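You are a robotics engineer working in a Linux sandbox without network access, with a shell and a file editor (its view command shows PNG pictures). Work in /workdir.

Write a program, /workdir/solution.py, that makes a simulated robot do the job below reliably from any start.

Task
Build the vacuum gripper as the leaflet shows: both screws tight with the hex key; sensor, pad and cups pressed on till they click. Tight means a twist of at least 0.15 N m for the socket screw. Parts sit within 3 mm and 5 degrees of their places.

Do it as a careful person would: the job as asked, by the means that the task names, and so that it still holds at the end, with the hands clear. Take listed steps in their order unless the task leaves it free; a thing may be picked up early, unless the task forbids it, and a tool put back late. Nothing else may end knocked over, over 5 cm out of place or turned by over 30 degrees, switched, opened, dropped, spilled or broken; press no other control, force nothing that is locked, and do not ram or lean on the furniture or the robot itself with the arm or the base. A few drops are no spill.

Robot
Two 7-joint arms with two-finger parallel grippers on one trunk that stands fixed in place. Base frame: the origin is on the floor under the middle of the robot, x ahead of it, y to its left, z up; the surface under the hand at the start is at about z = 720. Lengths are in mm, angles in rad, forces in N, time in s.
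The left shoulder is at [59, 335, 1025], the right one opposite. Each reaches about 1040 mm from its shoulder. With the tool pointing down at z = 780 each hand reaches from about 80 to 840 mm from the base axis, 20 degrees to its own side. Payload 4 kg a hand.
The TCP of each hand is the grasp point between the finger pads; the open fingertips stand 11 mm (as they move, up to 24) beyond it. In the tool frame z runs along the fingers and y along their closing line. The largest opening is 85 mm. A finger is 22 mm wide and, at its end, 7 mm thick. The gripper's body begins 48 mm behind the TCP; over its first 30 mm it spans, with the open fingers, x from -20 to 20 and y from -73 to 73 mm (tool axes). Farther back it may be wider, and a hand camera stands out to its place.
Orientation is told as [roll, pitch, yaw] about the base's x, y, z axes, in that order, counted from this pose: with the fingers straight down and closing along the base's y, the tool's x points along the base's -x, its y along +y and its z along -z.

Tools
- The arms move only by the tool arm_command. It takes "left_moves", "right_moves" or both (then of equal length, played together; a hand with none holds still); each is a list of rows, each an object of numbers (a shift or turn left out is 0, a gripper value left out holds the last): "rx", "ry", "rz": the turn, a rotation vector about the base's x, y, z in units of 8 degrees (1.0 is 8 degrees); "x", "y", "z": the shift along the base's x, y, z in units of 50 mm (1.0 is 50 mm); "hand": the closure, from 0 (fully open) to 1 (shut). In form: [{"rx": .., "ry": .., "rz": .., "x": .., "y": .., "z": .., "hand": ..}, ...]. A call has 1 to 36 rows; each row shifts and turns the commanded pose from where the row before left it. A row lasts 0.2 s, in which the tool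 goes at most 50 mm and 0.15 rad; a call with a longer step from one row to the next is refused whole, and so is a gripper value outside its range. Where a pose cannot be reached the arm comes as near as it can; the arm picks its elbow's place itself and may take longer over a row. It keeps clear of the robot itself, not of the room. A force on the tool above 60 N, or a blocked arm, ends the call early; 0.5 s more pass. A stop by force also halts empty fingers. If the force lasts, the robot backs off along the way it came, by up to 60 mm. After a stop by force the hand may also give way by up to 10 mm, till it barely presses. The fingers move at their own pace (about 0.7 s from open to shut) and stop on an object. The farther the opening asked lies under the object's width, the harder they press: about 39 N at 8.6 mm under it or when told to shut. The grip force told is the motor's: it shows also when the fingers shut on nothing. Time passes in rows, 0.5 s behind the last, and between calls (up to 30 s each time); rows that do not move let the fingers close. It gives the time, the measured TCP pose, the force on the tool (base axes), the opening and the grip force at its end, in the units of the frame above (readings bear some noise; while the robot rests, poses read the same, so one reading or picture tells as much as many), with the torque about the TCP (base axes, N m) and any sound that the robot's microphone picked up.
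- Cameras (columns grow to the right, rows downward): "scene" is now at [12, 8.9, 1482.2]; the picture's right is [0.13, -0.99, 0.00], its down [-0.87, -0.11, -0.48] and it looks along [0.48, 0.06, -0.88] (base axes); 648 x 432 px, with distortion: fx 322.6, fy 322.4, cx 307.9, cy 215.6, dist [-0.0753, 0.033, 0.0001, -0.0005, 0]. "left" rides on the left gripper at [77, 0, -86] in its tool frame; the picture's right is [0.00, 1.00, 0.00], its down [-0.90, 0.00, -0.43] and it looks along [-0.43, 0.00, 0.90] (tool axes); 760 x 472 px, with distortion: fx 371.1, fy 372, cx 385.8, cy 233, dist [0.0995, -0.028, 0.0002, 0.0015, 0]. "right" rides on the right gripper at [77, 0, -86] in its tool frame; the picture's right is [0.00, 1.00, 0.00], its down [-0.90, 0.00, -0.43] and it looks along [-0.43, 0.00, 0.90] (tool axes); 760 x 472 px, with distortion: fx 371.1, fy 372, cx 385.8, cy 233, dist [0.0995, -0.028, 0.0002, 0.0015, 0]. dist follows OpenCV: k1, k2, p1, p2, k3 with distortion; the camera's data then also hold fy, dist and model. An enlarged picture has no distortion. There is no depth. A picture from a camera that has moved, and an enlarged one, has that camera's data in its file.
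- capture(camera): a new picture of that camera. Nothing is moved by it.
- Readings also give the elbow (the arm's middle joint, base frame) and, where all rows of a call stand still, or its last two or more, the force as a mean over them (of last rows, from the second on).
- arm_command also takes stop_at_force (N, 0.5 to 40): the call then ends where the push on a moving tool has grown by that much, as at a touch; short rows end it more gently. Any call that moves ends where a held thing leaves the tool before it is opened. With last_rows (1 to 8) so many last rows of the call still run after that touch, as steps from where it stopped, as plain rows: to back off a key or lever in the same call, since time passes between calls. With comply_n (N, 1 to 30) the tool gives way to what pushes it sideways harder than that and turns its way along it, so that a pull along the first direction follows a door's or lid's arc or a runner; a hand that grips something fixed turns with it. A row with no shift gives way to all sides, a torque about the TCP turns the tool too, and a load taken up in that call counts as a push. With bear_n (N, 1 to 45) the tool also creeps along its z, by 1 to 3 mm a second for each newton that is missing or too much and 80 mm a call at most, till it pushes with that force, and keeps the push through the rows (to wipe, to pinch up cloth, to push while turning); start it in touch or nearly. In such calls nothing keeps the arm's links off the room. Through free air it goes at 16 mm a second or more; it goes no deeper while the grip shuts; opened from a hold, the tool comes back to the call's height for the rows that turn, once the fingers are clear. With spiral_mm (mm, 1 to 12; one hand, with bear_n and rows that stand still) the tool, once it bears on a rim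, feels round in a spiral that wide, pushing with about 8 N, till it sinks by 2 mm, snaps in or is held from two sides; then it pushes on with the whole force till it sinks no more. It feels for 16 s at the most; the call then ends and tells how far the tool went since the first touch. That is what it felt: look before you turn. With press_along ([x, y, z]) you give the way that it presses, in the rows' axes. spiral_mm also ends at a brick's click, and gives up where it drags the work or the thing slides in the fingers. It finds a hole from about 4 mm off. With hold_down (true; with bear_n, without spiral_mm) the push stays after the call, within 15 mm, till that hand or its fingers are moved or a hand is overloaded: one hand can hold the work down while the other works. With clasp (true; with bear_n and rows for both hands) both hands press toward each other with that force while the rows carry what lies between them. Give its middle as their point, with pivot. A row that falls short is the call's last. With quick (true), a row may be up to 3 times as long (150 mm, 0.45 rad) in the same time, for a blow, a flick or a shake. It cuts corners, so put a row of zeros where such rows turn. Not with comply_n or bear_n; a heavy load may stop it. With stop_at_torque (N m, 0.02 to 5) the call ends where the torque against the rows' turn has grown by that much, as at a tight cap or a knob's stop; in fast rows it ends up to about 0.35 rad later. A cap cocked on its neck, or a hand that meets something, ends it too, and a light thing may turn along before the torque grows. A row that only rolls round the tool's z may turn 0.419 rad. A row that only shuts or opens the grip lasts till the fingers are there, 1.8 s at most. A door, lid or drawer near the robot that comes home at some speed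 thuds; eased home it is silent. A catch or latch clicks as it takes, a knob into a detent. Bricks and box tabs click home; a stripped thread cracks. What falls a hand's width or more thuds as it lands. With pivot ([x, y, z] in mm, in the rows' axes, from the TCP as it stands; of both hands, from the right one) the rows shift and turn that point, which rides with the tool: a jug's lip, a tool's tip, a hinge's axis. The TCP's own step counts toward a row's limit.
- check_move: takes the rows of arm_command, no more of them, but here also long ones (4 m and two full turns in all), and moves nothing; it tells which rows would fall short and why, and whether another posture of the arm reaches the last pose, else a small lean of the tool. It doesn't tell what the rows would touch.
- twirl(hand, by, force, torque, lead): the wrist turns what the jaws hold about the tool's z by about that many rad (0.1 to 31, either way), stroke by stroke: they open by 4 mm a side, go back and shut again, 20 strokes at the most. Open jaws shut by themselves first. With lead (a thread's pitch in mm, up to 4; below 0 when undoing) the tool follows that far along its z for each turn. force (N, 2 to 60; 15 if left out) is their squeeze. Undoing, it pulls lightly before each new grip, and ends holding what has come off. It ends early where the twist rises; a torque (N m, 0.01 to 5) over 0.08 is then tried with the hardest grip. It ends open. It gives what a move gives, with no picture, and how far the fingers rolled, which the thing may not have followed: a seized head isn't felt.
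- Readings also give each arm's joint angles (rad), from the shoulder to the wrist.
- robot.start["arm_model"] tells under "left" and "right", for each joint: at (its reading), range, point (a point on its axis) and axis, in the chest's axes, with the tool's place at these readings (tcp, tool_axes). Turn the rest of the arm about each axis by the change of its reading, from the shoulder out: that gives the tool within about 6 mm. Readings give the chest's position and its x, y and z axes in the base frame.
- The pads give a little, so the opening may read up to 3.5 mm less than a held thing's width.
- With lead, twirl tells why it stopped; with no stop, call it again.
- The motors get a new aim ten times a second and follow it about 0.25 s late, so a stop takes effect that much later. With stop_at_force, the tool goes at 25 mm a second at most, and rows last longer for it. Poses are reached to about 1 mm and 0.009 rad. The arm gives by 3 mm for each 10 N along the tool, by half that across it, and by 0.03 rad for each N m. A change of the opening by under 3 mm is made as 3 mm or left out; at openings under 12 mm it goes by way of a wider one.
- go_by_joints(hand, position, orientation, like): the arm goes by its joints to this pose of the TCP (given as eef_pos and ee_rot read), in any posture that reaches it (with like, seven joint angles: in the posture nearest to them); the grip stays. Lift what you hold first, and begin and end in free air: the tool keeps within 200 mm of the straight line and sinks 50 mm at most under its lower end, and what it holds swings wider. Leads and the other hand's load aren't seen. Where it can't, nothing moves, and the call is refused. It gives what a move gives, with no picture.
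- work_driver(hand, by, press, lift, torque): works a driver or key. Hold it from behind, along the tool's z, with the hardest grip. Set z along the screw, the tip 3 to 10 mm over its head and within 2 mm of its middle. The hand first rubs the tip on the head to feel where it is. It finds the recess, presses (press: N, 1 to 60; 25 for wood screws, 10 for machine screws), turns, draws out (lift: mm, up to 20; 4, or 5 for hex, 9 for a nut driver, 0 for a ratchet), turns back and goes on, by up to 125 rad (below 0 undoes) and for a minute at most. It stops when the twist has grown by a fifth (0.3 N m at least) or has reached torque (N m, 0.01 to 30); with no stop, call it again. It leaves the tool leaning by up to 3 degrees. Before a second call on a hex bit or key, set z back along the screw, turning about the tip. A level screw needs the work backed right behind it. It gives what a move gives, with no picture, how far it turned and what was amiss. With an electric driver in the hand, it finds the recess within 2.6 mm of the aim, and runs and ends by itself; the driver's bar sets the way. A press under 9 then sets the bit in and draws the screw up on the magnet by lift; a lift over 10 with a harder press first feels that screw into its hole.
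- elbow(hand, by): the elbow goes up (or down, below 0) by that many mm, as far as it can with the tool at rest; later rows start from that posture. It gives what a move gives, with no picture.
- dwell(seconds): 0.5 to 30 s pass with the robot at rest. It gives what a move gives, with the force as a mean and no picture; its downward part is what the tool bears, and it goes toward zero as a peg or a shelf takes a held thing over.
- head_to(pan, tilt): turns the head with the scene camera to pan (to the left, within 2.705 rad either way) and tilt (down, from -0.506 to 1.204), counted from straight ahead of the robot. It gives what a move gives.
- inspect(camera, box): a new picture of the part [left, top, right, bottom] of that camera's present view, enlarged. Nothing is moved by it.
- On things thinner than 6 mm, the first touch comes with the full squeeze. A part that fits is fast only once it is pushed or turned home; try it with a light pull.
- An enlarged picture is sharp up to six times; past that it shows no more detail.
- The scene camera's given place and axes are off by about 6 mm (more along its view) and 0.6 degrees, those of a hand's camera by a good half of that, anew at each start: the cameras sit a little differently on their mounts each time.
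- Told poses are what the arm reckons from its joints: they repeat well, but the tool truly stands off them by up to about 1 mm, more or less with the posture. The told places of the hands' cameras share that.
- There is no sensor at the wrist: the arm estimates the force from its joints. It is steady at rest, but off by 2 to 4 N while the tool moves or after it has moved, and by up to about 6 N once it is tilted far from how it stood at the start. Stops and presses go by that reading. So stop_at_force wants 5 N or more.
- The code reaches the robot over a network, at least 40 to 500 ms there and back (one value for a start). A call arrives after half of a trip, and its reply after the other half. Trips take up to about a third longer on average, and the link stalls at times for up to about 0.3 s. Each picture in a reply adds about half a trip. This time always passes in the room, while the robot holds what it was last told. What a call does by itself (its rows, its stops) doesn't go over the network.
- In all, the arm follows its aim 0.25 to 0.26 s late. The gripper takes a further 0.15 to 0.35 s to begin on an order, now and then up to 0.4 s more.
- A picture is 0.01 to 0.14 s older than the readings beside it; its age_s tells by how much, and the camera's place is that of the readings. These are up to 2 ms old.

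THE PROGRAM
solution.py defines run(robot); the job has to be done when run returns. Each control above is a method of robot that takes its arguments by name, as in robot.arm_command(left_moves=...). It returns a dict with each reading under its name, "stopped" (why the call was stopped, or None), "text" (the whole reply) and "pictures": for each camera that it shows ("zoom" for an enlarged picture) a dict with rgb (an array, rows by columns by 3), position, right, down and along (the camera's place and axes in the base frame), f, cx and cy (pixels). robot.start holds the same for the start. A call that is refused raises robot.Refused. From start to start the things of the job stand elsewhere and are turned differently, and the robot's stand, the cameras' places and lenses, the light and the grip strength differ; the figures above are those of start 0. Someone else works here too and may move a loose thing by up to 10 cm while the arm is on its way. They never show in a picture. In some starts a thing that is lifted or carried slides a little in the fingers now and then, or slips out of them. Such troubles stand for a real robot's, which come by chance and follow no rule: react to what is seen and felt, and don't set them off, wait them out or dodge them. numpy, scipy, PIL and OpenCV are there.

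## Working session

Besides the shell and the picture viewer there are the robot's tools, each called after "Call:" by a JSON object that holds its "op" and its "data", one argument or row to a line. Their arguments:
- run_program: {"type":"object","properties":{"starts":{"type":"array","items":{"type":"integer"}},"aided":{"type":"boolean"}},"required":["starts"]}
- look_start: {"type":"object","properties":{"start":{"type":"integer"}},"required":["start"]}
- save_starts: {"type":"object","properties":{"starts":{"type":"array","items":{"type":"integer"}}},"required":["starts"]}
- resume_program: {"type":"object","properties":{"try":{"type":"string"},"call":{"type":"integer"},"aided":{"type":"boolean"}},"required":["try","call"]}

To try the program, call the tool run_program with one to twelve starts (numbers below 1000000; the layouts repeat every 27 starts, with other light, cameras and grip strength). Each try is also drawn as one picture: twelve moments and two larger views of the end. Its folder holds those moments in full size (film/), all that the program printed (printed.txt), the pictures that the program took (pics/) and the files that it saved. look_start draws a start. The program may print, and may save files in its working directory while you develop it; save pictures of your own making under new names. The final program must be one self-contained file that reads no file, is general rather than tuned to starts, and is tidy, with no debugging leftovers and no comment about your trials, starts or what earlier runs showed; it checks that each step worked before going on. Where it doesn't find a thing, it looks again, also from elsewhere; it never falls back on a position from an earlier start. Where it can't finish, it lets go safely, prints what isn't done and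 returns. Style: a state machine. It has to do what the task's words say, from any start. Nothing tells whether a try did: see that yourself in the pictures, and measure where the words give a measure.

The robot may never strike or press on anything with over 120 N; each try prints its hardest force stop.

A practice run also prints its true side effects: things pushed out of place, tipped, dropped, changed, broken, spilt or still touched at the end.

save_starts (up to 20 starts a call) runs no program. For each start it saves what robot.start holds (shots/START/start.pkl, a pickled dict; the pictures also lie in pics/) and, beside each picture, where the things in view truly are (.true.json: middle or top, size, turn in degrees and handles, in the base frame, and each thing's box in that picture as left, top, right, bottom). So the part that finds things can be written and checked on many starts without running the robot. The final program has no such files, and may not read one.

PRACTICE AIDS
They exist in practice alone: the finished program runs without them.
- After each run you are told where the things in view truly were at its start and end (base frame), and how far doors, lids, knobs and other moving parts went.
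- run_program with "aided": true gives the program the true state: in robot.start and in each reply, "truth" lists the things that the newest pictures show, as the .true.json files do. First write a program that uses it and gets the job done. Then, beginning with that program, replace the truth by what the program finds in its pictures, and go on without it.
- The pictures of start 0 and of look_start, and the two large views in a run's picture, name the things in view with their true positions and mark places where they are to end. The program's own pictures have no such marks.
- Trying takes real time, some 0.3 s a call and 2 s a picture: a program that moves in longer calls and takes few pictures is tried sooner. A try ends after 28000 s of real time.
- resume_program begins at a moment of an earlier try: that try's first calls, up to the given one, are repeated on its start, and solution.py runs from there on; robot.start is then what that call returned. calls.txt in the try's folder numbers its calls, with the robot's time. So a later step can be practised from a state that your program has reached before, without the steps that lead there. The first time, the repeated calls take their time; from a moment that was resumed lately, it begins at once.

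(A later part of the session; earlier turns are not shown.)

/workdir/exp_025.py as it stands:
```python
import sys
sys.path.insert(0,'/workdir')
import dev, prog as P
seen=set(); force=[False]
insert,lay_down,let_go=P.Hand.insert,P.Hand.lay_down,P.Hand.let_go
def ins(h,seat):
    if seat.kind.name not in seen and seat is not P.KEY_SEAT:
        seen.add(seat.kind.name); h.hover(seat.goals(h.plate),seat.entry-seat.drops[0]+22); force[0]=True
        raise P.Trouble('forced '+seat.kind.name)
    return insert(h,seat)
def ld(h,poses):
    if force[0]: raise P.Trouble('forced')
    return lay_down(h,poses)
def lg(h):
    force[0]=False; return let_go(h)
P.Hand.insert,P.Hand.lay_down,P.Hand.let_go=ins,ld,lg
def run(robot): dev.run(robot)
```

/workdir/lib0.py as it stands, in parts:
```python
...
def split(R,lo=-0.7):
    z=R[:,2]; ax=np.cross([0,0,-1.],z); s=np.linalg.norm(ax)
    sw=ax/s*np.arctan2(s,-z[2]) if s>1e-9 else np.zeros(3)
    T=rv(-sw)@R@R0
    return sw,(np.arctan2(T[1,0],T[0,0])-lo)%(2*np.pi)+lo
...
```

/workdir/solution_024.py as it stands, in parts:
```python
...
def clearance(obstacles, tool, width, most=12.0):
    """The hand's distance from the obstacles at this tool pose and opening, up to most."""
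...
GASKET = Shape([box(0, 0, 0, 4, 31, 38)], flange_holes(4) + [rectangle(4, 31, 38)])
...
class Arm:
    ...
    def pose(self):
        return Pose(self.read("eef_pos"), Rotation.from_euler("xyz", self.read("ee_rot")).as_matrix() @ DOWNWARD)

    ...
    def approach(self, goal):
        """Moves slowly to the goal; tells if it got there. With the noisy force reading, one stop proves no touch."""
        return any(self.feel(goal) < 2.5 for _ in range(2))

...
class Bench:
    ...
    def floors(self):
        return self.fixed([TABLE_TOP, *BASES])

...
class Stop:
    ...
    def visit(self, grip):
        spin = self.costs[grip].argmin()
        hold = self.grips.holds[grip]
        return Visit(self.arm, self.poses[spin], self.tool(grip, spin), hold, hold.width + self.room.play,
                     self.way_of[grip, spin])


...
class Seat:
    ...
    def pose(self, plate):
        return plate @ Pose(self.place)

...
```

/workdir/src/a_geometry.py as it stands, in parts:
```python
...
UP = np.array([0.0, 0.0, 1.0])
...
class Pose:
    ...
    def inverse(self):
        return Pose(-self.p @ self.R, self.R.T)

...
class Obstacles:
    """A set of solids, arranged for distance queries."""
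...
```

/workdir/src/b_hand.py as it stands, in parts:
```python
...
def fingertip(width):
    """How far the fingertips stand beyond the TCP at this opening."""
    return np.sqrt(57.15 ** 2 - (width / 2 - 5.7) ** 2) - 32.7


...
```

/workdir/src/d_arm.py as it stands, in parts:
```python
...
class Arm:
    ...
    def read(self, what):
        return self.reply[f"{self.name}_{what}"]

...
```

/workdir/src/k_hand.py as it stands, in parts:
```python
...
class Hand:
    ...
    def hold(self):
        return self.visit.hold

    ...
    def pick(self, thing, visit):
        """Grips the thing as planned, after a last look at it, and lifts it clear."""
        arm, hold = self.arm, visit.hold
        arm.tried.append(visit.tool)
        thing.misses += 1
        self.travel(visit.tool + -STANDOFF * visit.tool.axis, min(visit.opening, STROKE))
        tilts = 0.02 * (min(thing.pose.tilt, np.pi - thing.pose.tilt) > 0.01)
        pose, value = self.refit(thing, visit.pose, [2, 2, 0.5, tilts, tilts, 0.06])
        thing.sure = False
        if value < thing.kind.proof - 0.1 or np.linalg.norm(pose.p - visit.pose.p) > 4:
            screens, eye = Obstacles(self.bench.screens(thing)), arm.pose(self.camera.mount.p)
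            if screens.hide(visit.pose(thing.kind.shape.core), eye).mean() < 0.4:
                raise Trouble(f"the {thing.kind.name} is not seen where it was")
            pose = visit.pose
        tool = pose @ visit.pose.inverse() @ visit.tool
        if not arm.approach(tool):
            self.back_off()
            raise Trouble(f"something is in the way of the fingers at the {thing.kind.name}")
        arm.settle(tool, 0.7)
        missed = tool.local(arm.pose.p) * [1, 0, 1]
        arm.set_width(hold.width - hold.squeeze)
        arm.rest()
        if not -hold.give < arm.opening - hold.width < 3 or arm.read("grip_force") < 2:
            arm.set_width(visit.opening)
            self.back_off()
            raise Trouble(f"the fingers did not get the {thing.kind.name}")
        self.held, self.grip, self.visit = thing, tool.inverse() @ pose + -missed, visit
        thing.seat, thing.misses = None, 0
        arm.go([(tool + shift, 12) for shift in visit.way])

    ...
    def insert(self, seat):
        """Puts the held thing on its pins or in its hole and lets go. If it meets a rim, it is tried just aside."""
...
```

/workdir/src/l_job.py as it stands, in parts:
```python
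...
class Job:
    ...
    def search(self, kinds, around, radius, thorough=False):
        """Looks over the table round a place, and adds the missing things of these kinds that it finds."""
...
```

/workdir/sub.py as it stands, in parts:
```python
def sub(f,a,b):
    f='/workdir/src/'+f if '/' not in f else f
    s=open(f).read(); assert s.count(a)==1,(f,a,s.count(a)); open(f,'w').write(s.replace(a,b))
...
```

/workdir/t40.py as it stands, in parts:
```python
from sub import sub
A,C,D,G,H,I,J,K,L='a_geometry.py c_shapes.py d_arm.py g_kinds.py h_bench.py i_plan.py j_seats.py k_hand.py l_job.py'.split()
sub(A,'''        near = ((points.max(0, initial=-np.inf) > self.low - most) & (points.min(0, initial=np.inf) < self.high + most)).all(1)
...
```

```bash
cd /workdir && cp solution.py exp_025.py && cp solution_024.py solution.py && cmp <(cat src_024/*.py) solution.py && echo restored; ./lg 025_start8 315 520 190 | head -120
```

```text
restored
 315 487.1 refit gasket 0.57 moved [ 0.7 0.2 -0.5] turned1.9 err[ 0.3 0.4 -0.3] tilt1
 315 487.1 refit gasket 0.67 moved [ 0.7 -0. 1.1] turned0.8 err[1. 0.3 0.8] tilt1
 315 487.1 refit gasket 0.68 moved [1.4 0.1 0.7] turned1.1 err[1.1 0.3 0.9] tilt1
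 315 487.1 refit gasket 0.68 moved [1.4 0.1 0.7] turned1.1 err[1.1 0.3 0.9] tilt1
 315 487.1 refit gasket 0.68 moved [1.3 0.1 0.6] turned4.5 err[1. 0.3 0.8] tilt1
 315 487.1 refit gasket 0.65 moved [0.8 0.1 1.3] turned6.7 err[1.1 0.3 0.9] tilt1
 315 487.1 refit gasket 0.48 moved [ 0.2 0.1 -0.8] turned3.6 err[-0.9 0.3 -0. ] tilt1
 315 487.1 measure_grip R -> 1.95 <0.8 -0.1 12.7 t179@0 y-0> gasket[596.1 -28.7 801.9] op75.90 err[1.1 0.3 0.9] tilt1 
 315 487.1 PRINT insert: forced gasket
 315 487.1 still_holds R -> True op75.9 gf13.7 
 315 487.1 put_aside R
 315 487.1 lay_down R list24
 315 487.1 still_holds R -> True op75.9 gf13.7 
 315 487.1 lay_down R list24
 315 487.1 still_holds R -> True op75.9 gf13.7 
 315 487.1 lay_down R list24
 315 487.1 still_holds R -> True op75.9 gf13.7 
 317 496.2 . arm_command {'stop_at_force': 6.0} stopped in row 25 (right hand): the force on the tool changed by as much as was asked; the commanded pose now lies on the row's line, as far a
 317 496.2 feel right <303.6 -71.2 720.0 t180@137 y47> -> 14.60 at[304.7 -70.2 734.6] F[ 0.5 -2.3 2.4] op75.9 
 318 497.2 . arm_command {'stop_at_force': 6.0} stopped in row 2 (right hand): the force on the tool changed by as much as was asked; the commanded pose now lies on the row's line, as far al
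 318 497.2 feel right <303.6 -71.2 720.0 t180@137 y47> -> 14.66 at[304.6 -70.3 734.6] F[-1.1 -0.8 -0.6] op75.9 
 319 498.5 set_width right 85.00 -> None op85.1 gf0.0 F[ 0.6 -1.6 -0.5] 
 320 499.9 make_sure gasket[305.2 -69.5 723.9]
 326 505.8 locate R gasket [305.2 -69.5 723.9] gasket[305.2 -69.5 723.9] -> <304.3 -69.8 720.0 t0@-159 y47> err[-0.7 0.2 0. ] tilt0 cpu1.9
 326 505.8 plan gasket[304.3 -69.8 722. ] .. -> [5.41 (left at <304.3 -69.8 720.0 t0@-159 y47> tool <304.3 -69.8 740.0 t180@21 y-43> w62 way1) (left at <594.2 -29.9 769.5 t0@0 y-0> tool <594
 326 505.8 pick 
 330 516.5 refit gasket 0.99 moved [ 0. -0. 0.2] turned0.2 err[-0.6 0.2 0.2] tilt0
 331 519.4 feel left <304.4 -69.8 740.2 t180@21 y-43> -> -0.65 at[303.7 -70.5 739.6] F[-1.7 0.2 2.7] op71.3 
 333 521.6 settle left <304.4 -69.8 740.2 t180@21 y-43> 0.70 -> None off[ 0.3 0.3 -0.1] 
 334 523.0 set_width left 58.50 -> None op58.3 gf0.5 F[-1.2 1.7 6. ] 
 336 525.6 set_width left 71.00 -> None op71.3 gf0.1 F[-0.4 2.5 0.6] 
 337 527.6 PRINT pick: the fingers did not get the gasket
 337 527.6 make_sure gasket[304.3 -69.8 722. ]
 343 532.8 locate L gasket [304.3 -69.8 722. ] gasket[304.3 -69.8 722. ] -> <304.9 -70.0 720.1 t1@-61 y47> err[-0.1 -0.1 0.1] tilt0 cpu2.1
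 343 532.8 plan gasket[304.9 -70.1 722.1] .. -> [7.41 (left at <304.9 -70.0 720.1 t1@-61 y47> tool <305.1 -70.3 740.2 t179@119 y-43> w62 way1) (left at <594.2 -29.9 769.5 t0@0 y-0> tool <594
 343 532.8 pick 
 346 537.7 refit gasket 1.00 moved [-0.4 0.2 0.1] turned0.8 err[-0.4 0.1 0.3] tilt0
 347 540.7 feel left <304.6 -70.0 740.3 t180@86 y-43> -> 0.20 at[304.7 -70. 740.5] F[-1.3 0.3 2.5] op71.3 
 347 540.7 settle left <304.6 -70.0 740.3 t180@86 y-43> 0.70 -> None off[ 0.1 -0. 0.2] 
 348 542.0 set_width left 58.50 -> None op58.3 gf0.6 F[-1.5 0.2 4. ] 
 350 544.7 set_width left 71.00 -> None op71.3 gf0.0 F[-0.7 0. 0. ] 
 351 546.2 PRINT pick: the fingers did not get the gasket
 351 546.2 make_sure gasket[304.9 -70.1 722.1]
 357 558.9 . elbow {'hand': 'right', 'by': 200} [254.8 -57.9 844.3] F [-0.1 -0.9 1.4]
 359 560.0 locate R gasket [304.9 -70.1 722.1] gasket[304.9 -70.1 722.1] -> <304.3 -69.7 720.0 t0@-11 y47> err[-0.7 0.3 0. ] tilt0 cpu1.8
 359 560.0 plan gasket[304.3 -69.7 722. ] .. -> [6.06 (left at <304.3 -69.7 720.0 t0@-11 y47> tool <304.3 -69.7 735.9 t180@169 y47> w76 way1) (left at <594.2 -29.9 769.5 t0@0 y-0> tool <594.
 359 560.0 pick 
 363 570.5 refit gasket 0.99 moved [ 0.4 -0.2 0.1] turned0.2 err[-0.3 0. 0.1] tilt0
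 364 573.2 feel left <304.7 -70.0 736.1 t180@169 y47> -> -0.48 at[305. -69.3 735.6] F[-2. -0.2 1.4] op85.1 
 366 576.0 settle left <304.7 -70.0 736.1 t180@169 y47> 0.70 -> None off[ 0.1 -0.3 0.1] 
 367 578.2 . arm_command {} stopped in row 1 (left hand): the held thing left the tool; the commanded pose is now the measured one [304.8 -70.5 738.9] F [-1.9 -0.4 0.1]
 367 578.2 set_width left 72.50 -> None op72.4 gf0.0 F[-1.9 -0.4 0.1] 
 369 580.6 set_width left 85.00 -> None op85.1 gf0.0 F[-1.7 -0.8 -0.8] 
 370 582.0 PRINT pick: the fingers did not get the gasket
 370 582.0 make_sure gasket[304.3 -69.7 722. ]
 376 587.8 locate L gasket [304.3 -69.7 722. ] gasket[304.3 -69.7 722. ] -> <305.5 -70.8 720.0 t0@-9 y47> err[-0.5 0.2 0. ] tilt0 cpu2.1
 376 587.8 plan gasket[305.5 -70.8 722. ] .. -> [8.06 (left at <305.5 -70.8 720.0 t0@-9 y47> tool <305.5 -70.8 735.9 t180@171 y47> w76 way1) (left at <594.2 -29.9 769.5 t0@0 y-0> tool <594.2
 376 587.8 pick 
 379 592.7 refit gasket 1.00 moved [ 0.2 -0.3 0. ] turned0.0 err[-0.3 -0.2 0. ] tilt0
 380 595.6 feel left <305.7 -71.2 736.0 t180@171 y47> -> 0.20 at[306.1 -70.5 736.2] F[-3.4 0.6 1.3] op85.1 
 382 597.7 settle left <305.7 -71.2 736.0 t180@171 y47> 0.70 -> None off[ 0.2 -0.4 0.4] 
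 383 598.9 set_width left 72.50 -> None op72.8 gf1.4 F[-3.3 1.1 5.6] 
 385 601.6 set_width left 85.00 -> None op85.1 gf0.0 F[-2.2 -0.5 0.6] 
 386 602.9 PRINT pick: the fingers did not get the gasket
 386 602.9 make_sure gasket[305.5 -70.8 722. ]
 393 615.5 locate R gasket [305.5 -70.8 722. ] gasket[305.5 -70.8 722. ] -> <305.2 -70.5 720.0 t0@-13 y47> err[-0.8 0.5 0. ] tilt0 cpu2.0
 393 615.5 plan gasket[305.2 -70.5 722. ] .. -> [8.81 (right at <305.2 -70.5 720.0 t0@-13 y47> tool <305.2 -70.5 740.0 t180@167 y137> w62 way1) (right at <594.2 -29.9 769.5 t0@0 y-0> tool <5
 393 615.5 push 
 393 615.5 plan_push [left right] gasket[305.2 -70.5 722. ] -> [right <323.6 -34.6 750.8 t163@-120 y44> [-23. -55.4 0. ]] cpu15.6
 393 615.5 push R gasket[305.2 -70.5 722. ] <323.6 -34.6 750.8 t163@-120 y44> [-23. -55.4 0. ]
 395 638.4 feel right <323.6 -34.6 750.8 t163@-120 y44> -> -0.83 at[323.9 -34.3 749.8] F[-0.1 -1.7 2.8] op0.0 
 396 642.3 feel right <300.7 -90.0 750.8 t163@-120 y44> -> -0.22 at[300.1 -90. 750.5] F[-0.8 -0.8 0.3] op0.0 
 397 645.6 feel right <323.6 -34.6 750.8 t163@-120 y44> -> -0.55 at[323. -33.7 750.5] F[-0.2 0. 0.4] op0.0 
 398 647.0 make_sure gasket[ 281.7 -125.9 721.7]
 403 657.1 . elbow {'hand': 'right', 'by': 200} [285.3 -79.5 836.4] F [-0.6 -0.6 1.8]
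 405 658.2 locate R gasket [ 281.7 -125.9 721.7] gasket[ 281.7 -125.9 721.7] -> None cpu2.0
 405 658.2 search [gasket] [ 281.7 -125.9 721.7] 150 False
 414 669.8 scan 3 views
414 670 seen gasket: 1.09[305. -71.] cpu3.1
 420 678.4 locate R gasket [304.7 -70.6 722. ] -> <305.3 -70.6 720.0 t0@-11 y47> err[-0.7 0.4 0. ] tilt0 cpu2.1
 420 678.4 search [gasket] [ 281.7 -125.9 721.7] 150 True
 420 678.4 plan gasket[305.3 -70.6 722. ] .. -> [8.82 (right at <305.3 -70.6 720.0 t0@-11 y47> tool <305.3 -70.6 740.0 t180@169 y137> w62 way1) (right at <594.2 -29.9 769.5 t0@0 y-0> tool <5
 420 678.4 pick 
 423 686.3 refit gasket 1.00 moved [ 0.2 -0. 0.1] turned0.0 err[-0.6 0.4 0.1] tilt0
 424 689.2 feel right <305.4 -70.6 740.2 t180@169 y137> -> -0.28 at[304.7 -70.6 739.9] F[-1.3 -0.2 0.2] op71.3 
 425 690.2 settle right <305.4 -70.6 740.2 t180@169 y137> 0.70 -> None off[0.2 0.4 0.1] 
 426 691.4 set_width right 58.50 -> None op58.7 gf2.2 F[-1.6 -0.6 6.8] 
 428 694.2 set_width right 71.00 -> None op71.3 gf0.0 F[-1.6 -1.2 -0.1] 
 429 695.5 PRINT pick: the fingers did not get the gasket
 429 695.5 make_sure gasket[305.3 -70.6 722. ]
 435 703.3 locate R gasket [305.3 -70.6 722. ] gasket[305.3 -70.6 722. ] -> <305.2 -70.3 720.0 t0@-1 y47> err[-0.8 0.7 0. ] tilt0 cpu1.9
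 435 703.3 plan gasket[305.2 -70.3 722. ] .. -> [9.41 (left at <305.2 -70.3 720.0 t0@-1 y47> tool <305.2 -70.3 740.0 t180@179 y-43> w62 way1) (left at <594.2 -29.9 769.5 t0@0 y-0> tool <594.
 435 703.3 pick 
 439 713.8 refit gasket 0.99 moved [ 0.2 -0.3 0.2] turned0.2 err[-0.5 0.3 0.2] tilt0
 440 716.7 feel left <305.5 -70.7 740.3 t180@179 y-43> -> -0.87 at[305. -70. 739.4] F[-2.5 0.9 1.5] op71.3 
 442 719.5 settle left <305.5 -70.7 740.3 t180@179 y-43> 0.70 -> None off[-0.1 -0. 0.3] 
 443 720.7 set_width left 58.50 -> None op58.3 gf0.2 F[-3.1 1.5 4.8] 
 445 723.3 set_width left 71.00 -> None op71.3 gf0.1 F[-2.1 0.6 -0.1] 
 446 724.5 PRINT pick: the fingers did not get the gasket
 446 724.5 make_sure gasket[305.2 -70.3 722. ]
 453 736.2 locate R gasket [305.2 -70.3 722. ] gasket[305.2 -70.3 722. ] -> <305.3 -70.6 720.0 t0@-177 y47> err[-0.7 0.4 0. ] tilt0 cpu2.0
 453 736.2 plan gasket[305.3 -70.6 722. ] .. -> [9.74 (left at <305.3 -70.6 720.0 t0@-177 y47> tool <305.3 -70.6 735.9 t180@3 y-133> w76 way1) (left at <594.2 -29.9 769.5 t0@0 y-0> tool <594
 453 736.2 pick 
 456 748.2 . elbow {'hand': 'left', 'by': 200} [304.6 -71.5 781.3] F [-2.4 1. 0.9]
 458 749.3 refit gasket 0.99 moved [ 0.1 -0. 0.3] turned0.2 err[-0.6 0.4 0.3] tilt0
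 459 752.0 feel left <305.4 -70.6 736.2 t180@4 y-133> -> -0.34 at[305.4 -69.9 735.9] F[-2.5 -1.5 1.2] op85.1 
 462 755.1 settle left <305.4 -70.6 736.2 t180@4 y-133> 0.70 -> None off[0.3 0.1 0.3] 
 463 756.3 set_width left 72.50 -> None op72.8 gf1.6 F[-2.3 0.9 4.8] 
 465 758.9 set_width left 85.00 -> None op85.1 gf0.0 F[-1.4 -0.3 -0.5] 
 466 760.1 PRINT pick: the fingers did not get the gasket
 466 760.1 make_sure gasket[305.3 -70.6 722. ]
 473 774.1 locate R gasket [305.3 -70.6 722. ] gasket[305.3 -70.6 722. ] -> <305.3 -70.6 720.0 t0@-137 y47> err[-0.7 0.4 0. ] tilt0 cpu1.9
 473 774.1 plan gasket[305.3 -70.6 722. ] .. -> [10.05 (left at <305.3 -70.6 720.0 t0@-137 y47> tool <305.3 -70.6 735.9 t180@43 y47> w76 way1) (left at <594.2 -29.9 769.5 t0@0 y-0> tool <594
 473 774.1 pick 
 477 784.4 refit gasket 0.98 moved [ 0.6 -0.5 0.2] turned0.2 err[-0.1 -0.1 0.2] tilt0
 478 787.1 feel left <305.9 -71.1 736.1 t180@44 y47> -> -0.12 at[305.7 -71.3 736. ] F[0.5 0.8 1.3] op85.1 
 478 787.1 settle left <305.9 -71.1 736.1 t180@44 y47> 0.70 -> None off[-0.2 -0.2 -0.1] 
 479 788.3 set_width left 72.50 -> None op72.8 gf0.9 F[-1.8 1. 4.7] 
 481 791.1 set_width left 85.00 -> None op85.1 gf0.0 F[-1.7 0.3 -0.3] 
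 482 792.5 PRINT pick: the fingers did not get the gasket
```

```bash
cd /workdir && sed -n 1,254p src/i_plan.py
```

```text
# ---------------------------------------------------------------------------------------------
# Planning grips. A thing gets to its seat in one carry or, if it has to be turned over or to
# change hands, in several, between which it rests on the table.
# ---------------------------------------------------------------------------------------------

STANDOFF = 45.0
DARINGS = (0.0, 0.4, 1.0)
CARRY_COST = 3.0


def pitched(pitches, spins=(0.0,)):
    """Tool orientations that close across a thing's z."""
    return [turn(UP * spin) @ turn([0, pitch, 0]) @ DOWNWARD for spin in spins for pitch in pitches]


class Hold:
    """A pair of faces to hold a thing by, width apart, from z0 to z1 and reach to each side of its axis.

    tools are the tool orientations for it. squeeze is how far the jaws are told to close past the width,
    give is how far they may really get, least is the least length of the faces that the pads must cover.
    All of this is told in frame, a pose in the thing's own frame.
    """

    def __init__(self, width, z0, z1, tools, squeeze=9.0, reach=0.0, least=3.5, give=4.6, cost=0.0, frame=Pose()):
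        self.width, self.z0, self.z1, self.tools, self.frame = width, z0, z1, tools, frame
        self.squeeze, self.reach, self.least, self.give, self.cost = squeeze, reach, least, give, cost

    def grips(self, shape):
        """Each way to lay the finger pads on the faces, as (tool pose in the thing's frame, cost, hold)."""
        tip, middle = fingertip(self.width), UP * (self.z0 + self.z1) / 2
        levels = np.linspace(self.z0, self.z1, 21)[:, None] * UP
        shifts = (0,) if shape is PLATE else (0, -4.5, 4.5, -8, 8)
        for R in self.tools:
            face = levels + np.linspace(-self.reach, self.reach, 9)[:, None, None] * np.cross(R[:, 1], UP)
            for bite, shift in itertools.product((0.5, 2, 3.5, 6, 10), shifts):
                tool = Pose(middle + R @ (shift, 0, bite - tip), R)
                x, _, z = tool.local(face).transpose(2, 0, 1)
                covered = ((abs(x) < 10) & (z < tip - 0.7)).any(0).mean() * (self.z1 - self.z0)
                tool = self.frame @ tool
                if covered >= self.least and hand_body(int(self.width) + 3).gap(tool.local(shape.skin)) > 0.3:
                    short = max(1 - covered / min(self.z1 - self.z0, 12), 0)
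                    yield tool, self.cost + 5 * short ** 2 + (shift / 12) ** 2 + (max(5 - bite, 0) / 6) ** 2, self


def end_to_end(shape, radius, **more):
    """The hold by the two end faces of a round thing."""
    return Hold(shape.height, -radius, radius, pitched([0.0], (0, np.pi)), reach=radius, cost=2,
                frame=Pose(shape.middle, turn([np.pi / 2, 0, 0])), **more)


ALL_ROUND = pitched(np.radians(np.arange(-171, 181, 9)))
NEAR_UPRIGHT = np.radians([-24, -16, -8, 0, 8, 16, 24])
ACROSS_KEY = pitched(np.radians(np.arange(-135, 136, 9)), (np.pi / 2, -np.pi / 2))
KEY_FROM_BEHIND = Hold(16, 86, 106, pitched([0.0], (0, np.pi)), 16, 35)

HOLDS = {
    "gasket": [Hold(76, 0, 4, pitched(NEAR_UPRIGHT, (0, np.pi)), 3.5, 31, 1.5),
               Hold(62, 0, 4, pitched(NEAR_UPRIGHT, (np.pi / 2, -np.pi / 2)), 3.5, 38, 1.5)],
    "plate": [Hold(18, 8, 18, pitched(NEAR_UPRIGHT, np.arange(24) * np.pi / 12))],
    "key": [KEY_FROM_BEHIND, Hold(70, 86, 106, ACROSS_KEY, 9, 6, cost=3),
            Hold(6.4, 44, 76, ACROSS_KEY, 6.4, least=10, cost=4)],
    "screw": [Hold(13, 22, 30, ALL_ROUND)],
    "sensor": [Hold(16, 12, 34, ALL_ROUND, least=5)],
    "pad": [Hold(52, 18, 27, ALL_ROUND), Hold(22, 0, 11, ALL_ROUND)],
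    "spring": [Hold(14, 0, 16, ALL_ROUND, least=6)],
    "collar": [Hold(18, 0, 10, ALL_ROUND)],
    "cup": [Hold(20, 10, 18.7, ALL_ROUND, 8.5, give=7)]}

HOLDS_IN_NEED = {
    "screw": [end_to_end(SCREW, 4), Hold(8, 3, 20, ALL_ROUND, 8, least=6, cost=2)],
    "sensor": [end_to_end(SENSOR, 5), Hold(12, 1, 11, ALL_ROUND, least=5, cost=2)],
    "spring": [end_to_end(SPRING, 7, give=7)],
    "collar": [end_to_end(COLLAR, 9)],
    "cup": [end_to_end(CUP, 7, squeeze=8.5, give=7)]}

RESTING_TILTS = {"screw": (1.42, 1.75), "sensor": (1.57,), "pad": (0, 0.87, 1.35), "spring": (0, 1.57),
                 "collar": (0, 1.57), "cup": (0, 1.4, 1.75), "plate": (0,), "gasket": (0,), "key": (1.57,)}


class Grips:
    """Grips as arrays: tool poses in the thing's frame (p, R), their costs and their holds."""

    def __init__(self, grips):
        tools, costs, self.holds = zip(*grips)
        self.p, self.R = np.array([t.p for t in tools]), np.array([t.R for t in tools])
        self.cost = np.array(costs)
        self.attitudes, first, self.attitude = np.unique(self.R, return_index=True, return_inverse=True, axis=0)
        self.attitude, self.attitude_p = self.attitude.ravel(), self.p[first]
        self.hull = np.array([Pose(p, R)(hand_hull(int(hold.width))) for p, R, hold in zip(self.p, self.R, self.holds)])


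@lru_cache(None)
def hand_hull(width):
    """The corners of the hand that come lowest, however it leans."""
    solids = hand_solids(width)
    return np.vstack([solids[i].corners() for i in (0, 1, 4, 7, 8, 10)])


@lru_cache(None)
def grips_of(name, in_need):
    holds = HOLDS[name] + HOLDS_IN_NEED.get(name, []) * in_need
    return Grips([grip for hold in holds for grip in hold.grips(KINDS[name].shape)])


def steps(way, step):
    """Points along a way that is given as shifts from its start, with the length gone at each."""
    corners = np.array([np.zeros(3), *way])
    lengths = np.r_[0, np.cumsum(np.linalg.norm(np.diff(corners, axis=0), axis=1))]
    gone = np.arange(step, lengths[-1] + step, step)
    return zip(np.stack([np.interp(gone, lengths, c) for c in corners.T], 1), gone)


def ways_out(points, obstacles):
    """Ways to lift a thing's points clear, as lists of shifts: straight up if that is free, else sideways first."""
    start = min(obstacles.gap(points), 0.5)

    def free(way):
        return all(obstacles.gap(points + shift, 3) > min(start - 0.8 + 0.12 * gone, 1.8)
                   for shift, gone in steps(way, 2.5))

    if free([UP * STANDOFF]):
        return [[UP * STANDOFF]]
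    for far in (5, 12, 22, 36):
        ways = [[UP * lift, UP * lift + far * side, UP * STANDOFF + far * side]
                for lift in (4, 8, 1.5) for side in RING[::3]]
        ways = [way for way in ways if free(way)]
        if ways:
            return ways[:6]
    return []


class Stop:
    """A pose at which one arm may take a thing up or let it go, with the cost of each grip there.

    The costs begin as lower bounds; resolve makes that of one grip true by testing for collisions.
    """

    def __init__(self, arm, kind, grips, pose, ways, room, extra=0.0):
        self.arm, self.grips, self.ways, self.room = arm, grips, ways, room
        level = turn(UP * np.arctan2(pose.axis[1], pose.axis[0])) @ turn([0, pose.tilt, 0])
        spins = level @ turn(np.arange(24)[:, None] * UP * np.pi / 12)
        self.poses = [Pose(pose.p, R) for R in spins] if kind.round else [pose]
        frames = np.array([pose.R for pose in self.poses])
        R = frames[None] @ grips.attitudes[:, None]
        p = pose.p + np.einsum("sij,gj->gsi", frames, grips.attitude_p)
        lean = angle(R[..., 2], -UP)
        strain = ((arm.strain(p, R) + arm.strain(p + 40 * UP, R)) / 2
                  + lean ** 2 + (np.maximum(lean - 0.85, 0) / 0.17) ** 2)
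        lowest = pose.p[2] + (grips.hull @ frames[:, 2].T).min(1)
        self.costs = np.where(lowest > TABLE + room.floor_gap, strain[grips.attitude] + extra, np.inf)
        self.least = self.costs.min(1)
        self.way_of = {}

    def tool(self, grip, spin):
        return self.poses[spin] @ Pose(self.grips.p[grip], self.grips.R[grip])

    def resolve(self, grip):
        """Tells by how much the grip's cost has risen."""
        before = self.least[grip]
        while True:
            spin = self.costs[grip].argmin()
            if (grip, spin) in self.way_of or np.isinf(self.costs[grip, spin]):
                self.least[grip] = self.costs[grip, spin]
                return self.least[grip] - before if np.isfinite(before) else 0.0
            width = self.grips.holds[grip].width
            cost, self.way_of[grip, spin] = self.room.cost(self.tool(grip, spin), width, self.ways)
            self.costs[grip, spin] += cost

    def visit(self, grip):
        spin = self.costs[grip].argmin()
        hold = self.grips.holds[grip]
        return Visit(self.arm, self.poses[spin], self.tool(grip, spin), hold, hold.width + self.room.play,
                     self.way_of[grip, spin])


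Visit = namedtuple("Visit", "arm pose tool hold opening way")


class Room:
    """The room that one arm has for handling one thing; daring lets it go closer to what is in the way."""

    def __init__(self, bench, arm, *but, daring=0.0):
        self.floors = Obstacles(bench.floors())
        self.hurdles = Obstacles(bench.hurdles(*but) + [arm.parked_other()])
        self.floor_gap, self.least_gap, self.play = 1.2 - 0.8 * daring, 1.0 - 1.8 * daring, 9.0 - 5 * daring
        self.arm = arm

    def cost(self, tool, width, ways):
        """The cost of the hand's coming and going at this tool pose, and the way for it with the thing."""
        shut = clearance(self.hurdles, tool, width, 3)
        if (shut < self.least_gap
                or min(clearance(self.floors, tool, w, 3) for w in (width, width + self.play)) < self.floor_gap):
            return np.inf, None
        gap = shut + 4
        for back in (0, 10, 25, STANDOFF):
            gap = min(gap, clearance(self.hurdles, tool + -back * tool.axis, width + self.play, 7))
            if gap < self.least_gap:
                return np.inf, None
        for way in ways:
            if all(clearance(self.hurdles, tool + shift, width, 3) >= self.least_gap for shift, _ in steps(way, 15)):
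                return ((7 - gap) / 3.5) ** 2 + self.arm.reluctance(tool), way
        return np.inf, None


def cheapest(starts, rests, ends):
    """The cheapest chain of at most three carries from a start to an end, or one that is nearly as cheap.

    starts and ends are lists of stops; each rest is a list with one stop for each arm.
    Gives the chain's cost and its first carry, as the visits to take the thing and to leave it.
    """
    stops = [stop for rest in rests for stop in rest]
    grips, found = starts[0].grips, (np.inf, None, None)
    for rounds in itertools.count():
        if rounds == 60:
            for stop, grip in itertools.product(starts, range(len(grips.cost))):
                stop.resolve(grip)
        leaving, chains = starts, [[(0.0, [])] * len(starts)]
        best = (np.inf, None)
        for _ in range(3 if rests else 1):
            arrivals = carries(leaving, chains[-1], ends + stops, grips)
            best = min([best, *arrivals[:len(ends)]], key=lambda a: a[0])
            either = iter(arrivals[len(ends):])
            at_rests = [min([next(either) for _ in rest], key=lambda a: a[0]) for rest in rests]
            leaving = stops
            chains.append([chain for chain, rest in zip(at_rests, rests) for _ in rest])
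        cost, chain = best
        if cost + min(0.1 + 0.02 * rounds, 1.0) >= found[0]:
            return found
        cost += sum(stop.resolve(grip) for stop, grip in {(stop, grip) for *pair, grip in chain for stop in pair})
        if cost < found[0]:
            first, second, grip = chain[0]
            found = cost, first.visit(grip), second.visit(grip)


def carries(sources, chains, targets, grips):
    """For each target, the cheapest of the chains to the sources with one more carry added, as (cost, chain)."""
    found = {}
    for arm in {stop.arm for stop in targets}:
        own = [i for i, stop in enumerate(sources) if stop.arm is arm]
        if own:
            costs = np.array([sources[i].least + chains[i][0] for i in own])
            found[arm] = costs.min(0) + grips.cost + CARRY_COST, np.array(own)[costs.argmin(0)]
    arrivals = []
    for target in targets:
        costs, source = found.get(target.arm, (np.inf, None))
        costs = costs + target.least
        grip = costs.argmin()
        if np.isinf(costs[grip]):
            arrivals.append((np.inf, None))
        else:
            arrivals.append((costs[grip], chains[source[grip]][1] + [(sources[source[grip]], target, grip)]))
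    return arrivals
```

```bash
cd /workdir && cat src/b_hand.py | sed -n 1,59p; cat > t47.py <<'EOF'
"""all gasket picks: planned tool, reached z, opening and grip force"""
import glob,re,prog as P,numpy as np
for f in sorted(glob.glob('runs/0[12][0-9]_*/log.txt')):
    L=open(f).read().split('\n')
    for i,l in enumerate(L):
        m=re.search(r'pick ([LR]) gasket\[(.*?)\] \((\w+) at <(.*?)> tool <(\S+) (\S+) (\S+) t(\d+).*?> w(\d+)',l)
        if not m: continue
        z=float(m[2].split()[2])
        if z>730: continue
        blk=L[i:i+25]
        sw=next((x for x in blk if 'set_width' in x),''); st=next((x for x in blk if ' settle ' in x),'')
        s=re.search(r'<\S+ \S+ (\S+) t(\d+).*off\[(.*?)\]',st)
        if not s: continue
        zz=float(s[1])+float(s[3].split()[2]); w=int(m[9])
        print(f[5:-8],l.split()[0],m[1],'mid z%.1f'%z,'w',w,'tilt',s[2],'tcp %.1f'%zz,'tip over gasket bottom %.1f'%(zz-P.fingertip(w)-z+2),re.sub(r'.*-> None','',sw))
EOF
python3 t47.py
```

```text
# ---------------------------------------------------------------------------------------------
# The hand, in its tool frame
# ---------------------------------------------------------------------------------------------

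STROKE = 85.0


def fingertip(width):
    """How far the fingertips stand beyond the TCP at this opening."""
    return np.sqrt(57.15 ** 2 - (width / 2 - 5.7) ** 2) - 32.7


def link(a, b, half_x, half_thick):
    """A bar of the finger linkage between two points (y, z)."""
    a, b = np.array([0, *a]), np.array([0, *b])
    R = turn([np.arctan2(a[1] - b[1], b[2] - a[2]), 0, 0])
    return Solid(Pose((a + b) / 2, R), (half_x, half_thick, np.linalg.norm(b - a) / 2))


@lru_cache(None)
def hand_solids(width):
    """The hand at this opening: the two finger pads first."""
    h, e, shut = width / 2, fingertip(width), 1 - width / STROKE
    crank = (62 - 7 * shut, -87 + 24 * shut)
    solids = [box(0, s * (h + 3.5), e - 37, e, 11, 3.5) for s in (1, -1)]
    for s in (1, -1):
        solids += [link((s * (h + 5), e - 24), (s * (h + 25), e - 51), 12, 5),
                   link((s * (h + 22), e - 47), (s * crank[0], crank[1]), 13, 7),
                   link((s * (h + 9), e - 40), (s * 13, -77), 19.5, 6)]
    camera = Solid(Pose((82, 0, -97), turn([0, -0.445, 0])), (22, 22, 13))
    return solids + [camera, box(0, 0, -90, -60, 20, 62), box(0, 0, -150, -72, 37, 43),
                     box(52, 0, -185, -120, 42, 52), post(0, 0, -330, -150, 48)]


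@lru_cache(None)
def hand_skin(width):
    """Points on the hand's surface, in three groups: finger pads, linkage, body."""
    solids = hand_solids(width)
    return [np.vstack([s.skin(step) for s in group])
            for group, step in ((solids[:2], 4.5), (solids[2:8], 9), (solids[8:], 22))]


@lru_cache(None)
def hand_body(width):
    return Obstacles(hand_solids(width))


def clearance(obstacles, tool, width, most=12.0):
    """The hand's distance from the obstacles at this tool pose and opening, up to most."""
    width = min(int(round(width)), int(STROKE))
    for points in hand_skin(width):
        most = obstacles.gap(tool(points), most)
        if most < -1:
            return most
    corners = tool.local(obstacles.corners)
    corners = corners[(abs(corners - [30, 0, -150]) < np.array([80, 75, 180]) + most).all(1)]
    return hand_body(width).gap(corners, most) if len(corners) else most


025_start19 341 R mid z722.0 w 62 tilt 180 tcp 740.7 tip over gasket bottom 2.2  op59.7 gf4.8 F[-1.   1.5  5.6] 
025_start19 359 R mid z722.0 w 62 tilt 180 tcp 739.9 tip over gasket bottom 1.4  op62.1 gf15.3 F[ 0.5  5.5 -0.6] 
025_start3 339 L mid z722.0 w 62 tilt 180 tcp 740.3 tip over gasket bottom 1.8  op59.1 gf2.0 F[0.2 3.  4. ] 
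025_start3 358 L mid z722.0 w 76 tilt 180 tcp 735.7 tip over gasket bottom 1.3  op75.9 gf13.1 F[ 0.1  1.8 -1.1] 
025_start5 322 L mid z722.0 w 62 tilt 180 tcp 739.8 tip over gasket bottom 1.3  op61.9 gf12.5 F[ 1.8  0.2 -0.9] 
025_start8 326 L mid z722.0 w 62 tilt 180 tcp 740.1 tip over gasket bottom 1.6  op58.3 gf0.5 F[-1.2  1.7  6. ] 
025_start8 343 L mid z722.1 w 62 tilt 180 tcp 740.5 tip over gasket bottom 1.9  op58.3 gf0.6 F[-1.5  0.2  4. ] 
025_start8 359 L mid z722.0 w 76 tilt 180 tcp 736.2 tip over gasket bottom 1.8  op72.4 gf0.0 F[-1.9 -0.4  0.1] 
025_start8 376 L mid z722.0 w 76 tilt 180 tcp 736.4 tip over gasket bottom 2.0  op72.8 gf1.4 F[-3.3  1.1  5.6] 
025_start8 420 R mid z722.0 w 62 tilt 180 tcp 740.3 tip over gasket bottom 1.8  op58.7 gf2.2 F[-1.6 -0.6  6.8] 
025_start8 435 L mid z722.0 w 62 tilt 180 tcp 740.6 tip over gasket bottom 2.1  op58.3 gf0.2 F[-3.1  1.5  4.8] 
025_start8 453 L mid z722.0 w 76 tilt 180 tcp 736.5 tip over gasket bottom 2.1  op72.8 gf1.6 F[-2.3  0.9  4.8] 
025_start8 473 L mid z722.0 w 76 tilt 180 tcp 736.0 tip over gasket bottom 1.6  op72.8 gf0.9 F[-1.8  1.   4.7] 
025_start8 513 R mid z722.0 w 62 tilt 180 tcp 739.8 tip over gasket bottom 1.3  op62.0 gf17.8 F[0.2 0.2 0.3] 
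```

```bash
cd /workdir && python3 - <<'EOF'
from sub import *
sub('k_hand.py','''        tool = pose @ visit.pose.inverse() @ visit.tool
        if not arm.approach(tool):
''','''        tool = pose @ visit.pose.inverse() @ visit.tool
        over_floor = clearance(Obstacles(self.bench.floors()), tool, hold.width, 3)
        if thing.kind.shape is GASKET and over_floor < 3:
            # The fingertips ride over so thin an edge unless they reach almost down to the floor.
            tool += UP * (0.3 - over_floor)
        if not arm.approach(tool):
''')
EOF
grep -n "__add__\|__iadd__" -A3 src/a_geometry.py; ls runs/025_start8/ck03* runs/025_start3/ck03*; cat > solution.py <<'EOF'
import sys
sys.path.insert(0,'/workdir')
import dev, prog as P
def run(robot): dev.run(robot, stop=lambda job: P.PLATE_SEAT in job.done)
EOF
```

```text
68:    def __add__(self, shift):
69-        return Pose(self.p + shift, self.R)
70-
71-    def local(self, points):
runs/025_start3/ck0300.pkl
runs/025_start3/ck0307.pkl
runs/025_start3/ck0322.pkl
runs/025_start3/ck0328.pkl
runs/025_start3/ck0332.pkl
runs/025_start3/ck0339.pkl
runs/025_start3/ck0351.pkl
runs/025_start3/ck0358.pkl
runs/025_start3/ck0382.pkl
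runs/025_start3/ck0398.pkl
runs/025_start8/ck0302.pkl
runs/025_start8/ck0320.pkl
runs/025_start8/ck0326.pkl
runs/025_start8/ck0337.pkl
runs/025_start8/ck0343.pkl
runs/025_start8/ck0351.pkl
runs/025_start8/ck0359.pkl
runs/025_start8/ck0370.pkl
runs/025_start8/ck0376.pkl
runs/025_start8/ck0386.pkl
runs/025_start8/ck0393.pkl
runs/025_start8/ck0398.pkl
```

Call:
{"op": "resume_program", "data": {
  "try": "025_start8",
  "call": 326,
  "aided": true
}}

```text
start 8: the program ran to its end; ended at 639 s after 85 calls; force stops 0; side effects: none; picture: runs/026_start8/film.png
truly, at the start (base frame, mm): flange gasket middle [525.0, -230.0, 736.0], turned -90.0 degrees; gripper plate middle [616.0, -146.0, 746.0], turned -169.0 degrees; stem spring middle [452.0, 225.0, 728.0], turned -57.0 degrees; guide collar middle [707.0, 23.0, 725.0], turned 120.0 degrees; stem spring middle [524.0, 338.0, 728.0], turned -52.0 degrees; guide collar middle [359.0, 71.0, 725.0], turned -31.0 degrees; stem spring middle [513.0, -81.0, 728.0], turned 0.0 degrees; guide collar middle [670.0, 254.0, 731.0], turned 108.0 degrees; stem spring middle [406.0, -160.0, 728.0], turned 64.0 degrees; guide collar middle [431.0, -41.0, 725.0], turned 177.0 degrees; lifting pad middle [496.0, -19.0, 733.0], turned 76.0 degrees; cell sensor middle [498.0, 56.0, 728.0], turned 71.0 degrees; socket screw middle [662.0, -303.0, 729.0], turned -55.0 degrees; socket screw middle [512.0, -299.0, 729.0], turned -135.0 degrees; suction cup middle [664.0, 103.0, 735.0], turned 103.0 degrees; suction cup middle [526.0, 120.0, 735.0], turned 161.0 degrees
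truly, at the end (base frame, mm): flange gasket middle [595.0, -30.0, 767.0], turned -90.0 degrees; gripper plate middle [594.0, -32.0, 790.0], turned -90.0 degrees; stem spring middle [452.0, 225.0, 728.0], turned -57.0 degrees; guide collar middle [707.0, 23.0, 725.0], turned 120.0 degrees; stem spring middle [524.0, 338.0, 728.0], turned -52.0 degrees; guide collar middle [359.0, 71.0, 725.0], turned -31.0 degrees; stem spring middle [513.0, -81.0, 728.0], turned 0.0 degrees; guide collar middle [670.0, 254.0, 731.0], turned 108.0 degrees; stem spring middle [406.0, -160.0, 728.0], turned 64.0 degrees; guide collar middle [431.0, -41.0, 725.0], turned 177.0 degrees; lifting pad middle [496.0, -19.0, 733.0], turned 76.0 degrees; cell sensor middle [498.0, 56.0, 728.0], turned 71.0 degrees; socket screw middle [662.0, -303.0, 729.0], turned -55.0 degrees; socket screw middle [512.0, -299.0, 729.0], turned -135.0 degrees; suction cup middle [664.0, 103.0, 735.0], turned 103.0 degrees; suction cup middle [526.0, 120.0, 735.0], turned 161.0 degrees
[337 526s] insert: the fingers have closed further on the part
calls 411 sim 638 real 151 cpu 21 MB 183
```

```bash
cd /workdir && cat solution.py && ./lg 026_start8 326 375 200 | head -60
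```

```text
import sys
sys.path.insert(0,'/workdir')
import dev, prog as P
def run(robot): dev.run(robot, stop=lambda job: P.PLATE_SEAT in job.done)
 326 0.0 resumed /workdir/runs/025_start8/ck0326.pkl
 326 0.0 plan gasket[304.3 -69.8 722. ] .. -> [5.41 (left at <304.3 -69.8 720.0 t0@-159 y47> tool <304.3 -69.8 740.0 t180@21 y-43> w62 way1) (left at <594.2 -29.9 769.5 t0@0 y-0> tool <594.2 -29.9 789
 326 0.0 pick 
 330 514.2 refit gasket 0.98 moved [ 0. -0.2 0.1] turned0.2 err[-0.6 0. 0.1] tilt0
 331 517.9 feel left <304.4 -70.0 738.8 t180@21 y-43> -> 1.16 at[304.4 -69.4 740. ] F[-1.9 0.3 0.6] op71.3 
 333 519.9 settle left <304.4 -70.0 738.8 t180@21 y-43> 0.70 -> None off[-0.3 0.5 -0. ] 
 334 521.4 set_width left 58.50 -> None op62.0 gf17.3 F[-3. 0.9 3.3] 
 336 523.9 insert 
 336 523.9 insert L gasket
 337 525.8 . arm_command {} heard: thud|stopped in row 6 (left hand): the held thing left the tool; the commanded pose is now the measured one [409.2 -54.9 838.7] F [-2.8 -1.1 -0.7]
 337 525.8 PRINT insert: the fingers have closed further on the part
 338 526.9 still_holds L -> False op59.6 gf0.0 
 339 528.1 set_width left 71.00 -> None op70.8 gf0.1 F[-2.2 -0.5 0.2] 
 340 529.5 make_sure gasket[409.7 -55.5 732. ]
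 346 534.8 locate L gasket [409.7 -55.5 732. ] gasket[409.7 -55.5 732. ] -> None cpu1.8
 346 534.8 search [gasket] [409.7 -55.5 732. ] 150 False
 362 555.7 scan 5 views
362 556 seen gasket: 1.11[363. -58.] cpu3.7
 368 563.1 locate R gasket [363.2 -57.7 722. ] -> <363.1 -58.6 720.0 t0@-165 y38> err[0.1 0.4 0. ] tilt0 cpu1.8
 368 563.1 search [gasket] [409.7 -55.5 732. ] 150 True
 368 563.1 plan gasket[363.1 -58.6 722. ] .. -> [5.78 (left at <363.1 -58.6 720.0 t0@-165 y38> tool <363.1 -58.6 735.9 t180@15 y38> w76 way1) (left at <594.2 -29.9 769.5 t0@0 y-0> tool <594.2 -29.9 78
 368 563.1 pick 
 372 573.4 refit gasket 1.00 moved [ 0.2 -0.4 0. ] turned0.3 err[0.3 0. 0. ] tilt0
 373 577.0 feel left <363.3 -59.0 734.7 t180@15 y38> -> -0.65 at[363.4 -59.5 734.1] F[-0.8 -1.2 0.9] op85.1 
```

```bash
cd /workdir && awk 'length>120{print FILENAME": "FNR}' src/*.py; rm -rf src_027 && cp -r src src_027 && cat src/*.py > solution.py && python3 -c "import solution" && (python3 -m pyflakes solution.py 2>/dev/null; true) && wc -l solution.py && python3 -c "
L=[1,2,3,4,6,7,12,15,17,19,20,22]; print([27*(411+1237*i)+l for i,l in enumerate(L)])"
```

```text
2337 solution.py
[11098, 44498, 77898, 111298, 144699, 178099, 211503, 244905, 278306, 311707, 345107, 378508]
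```

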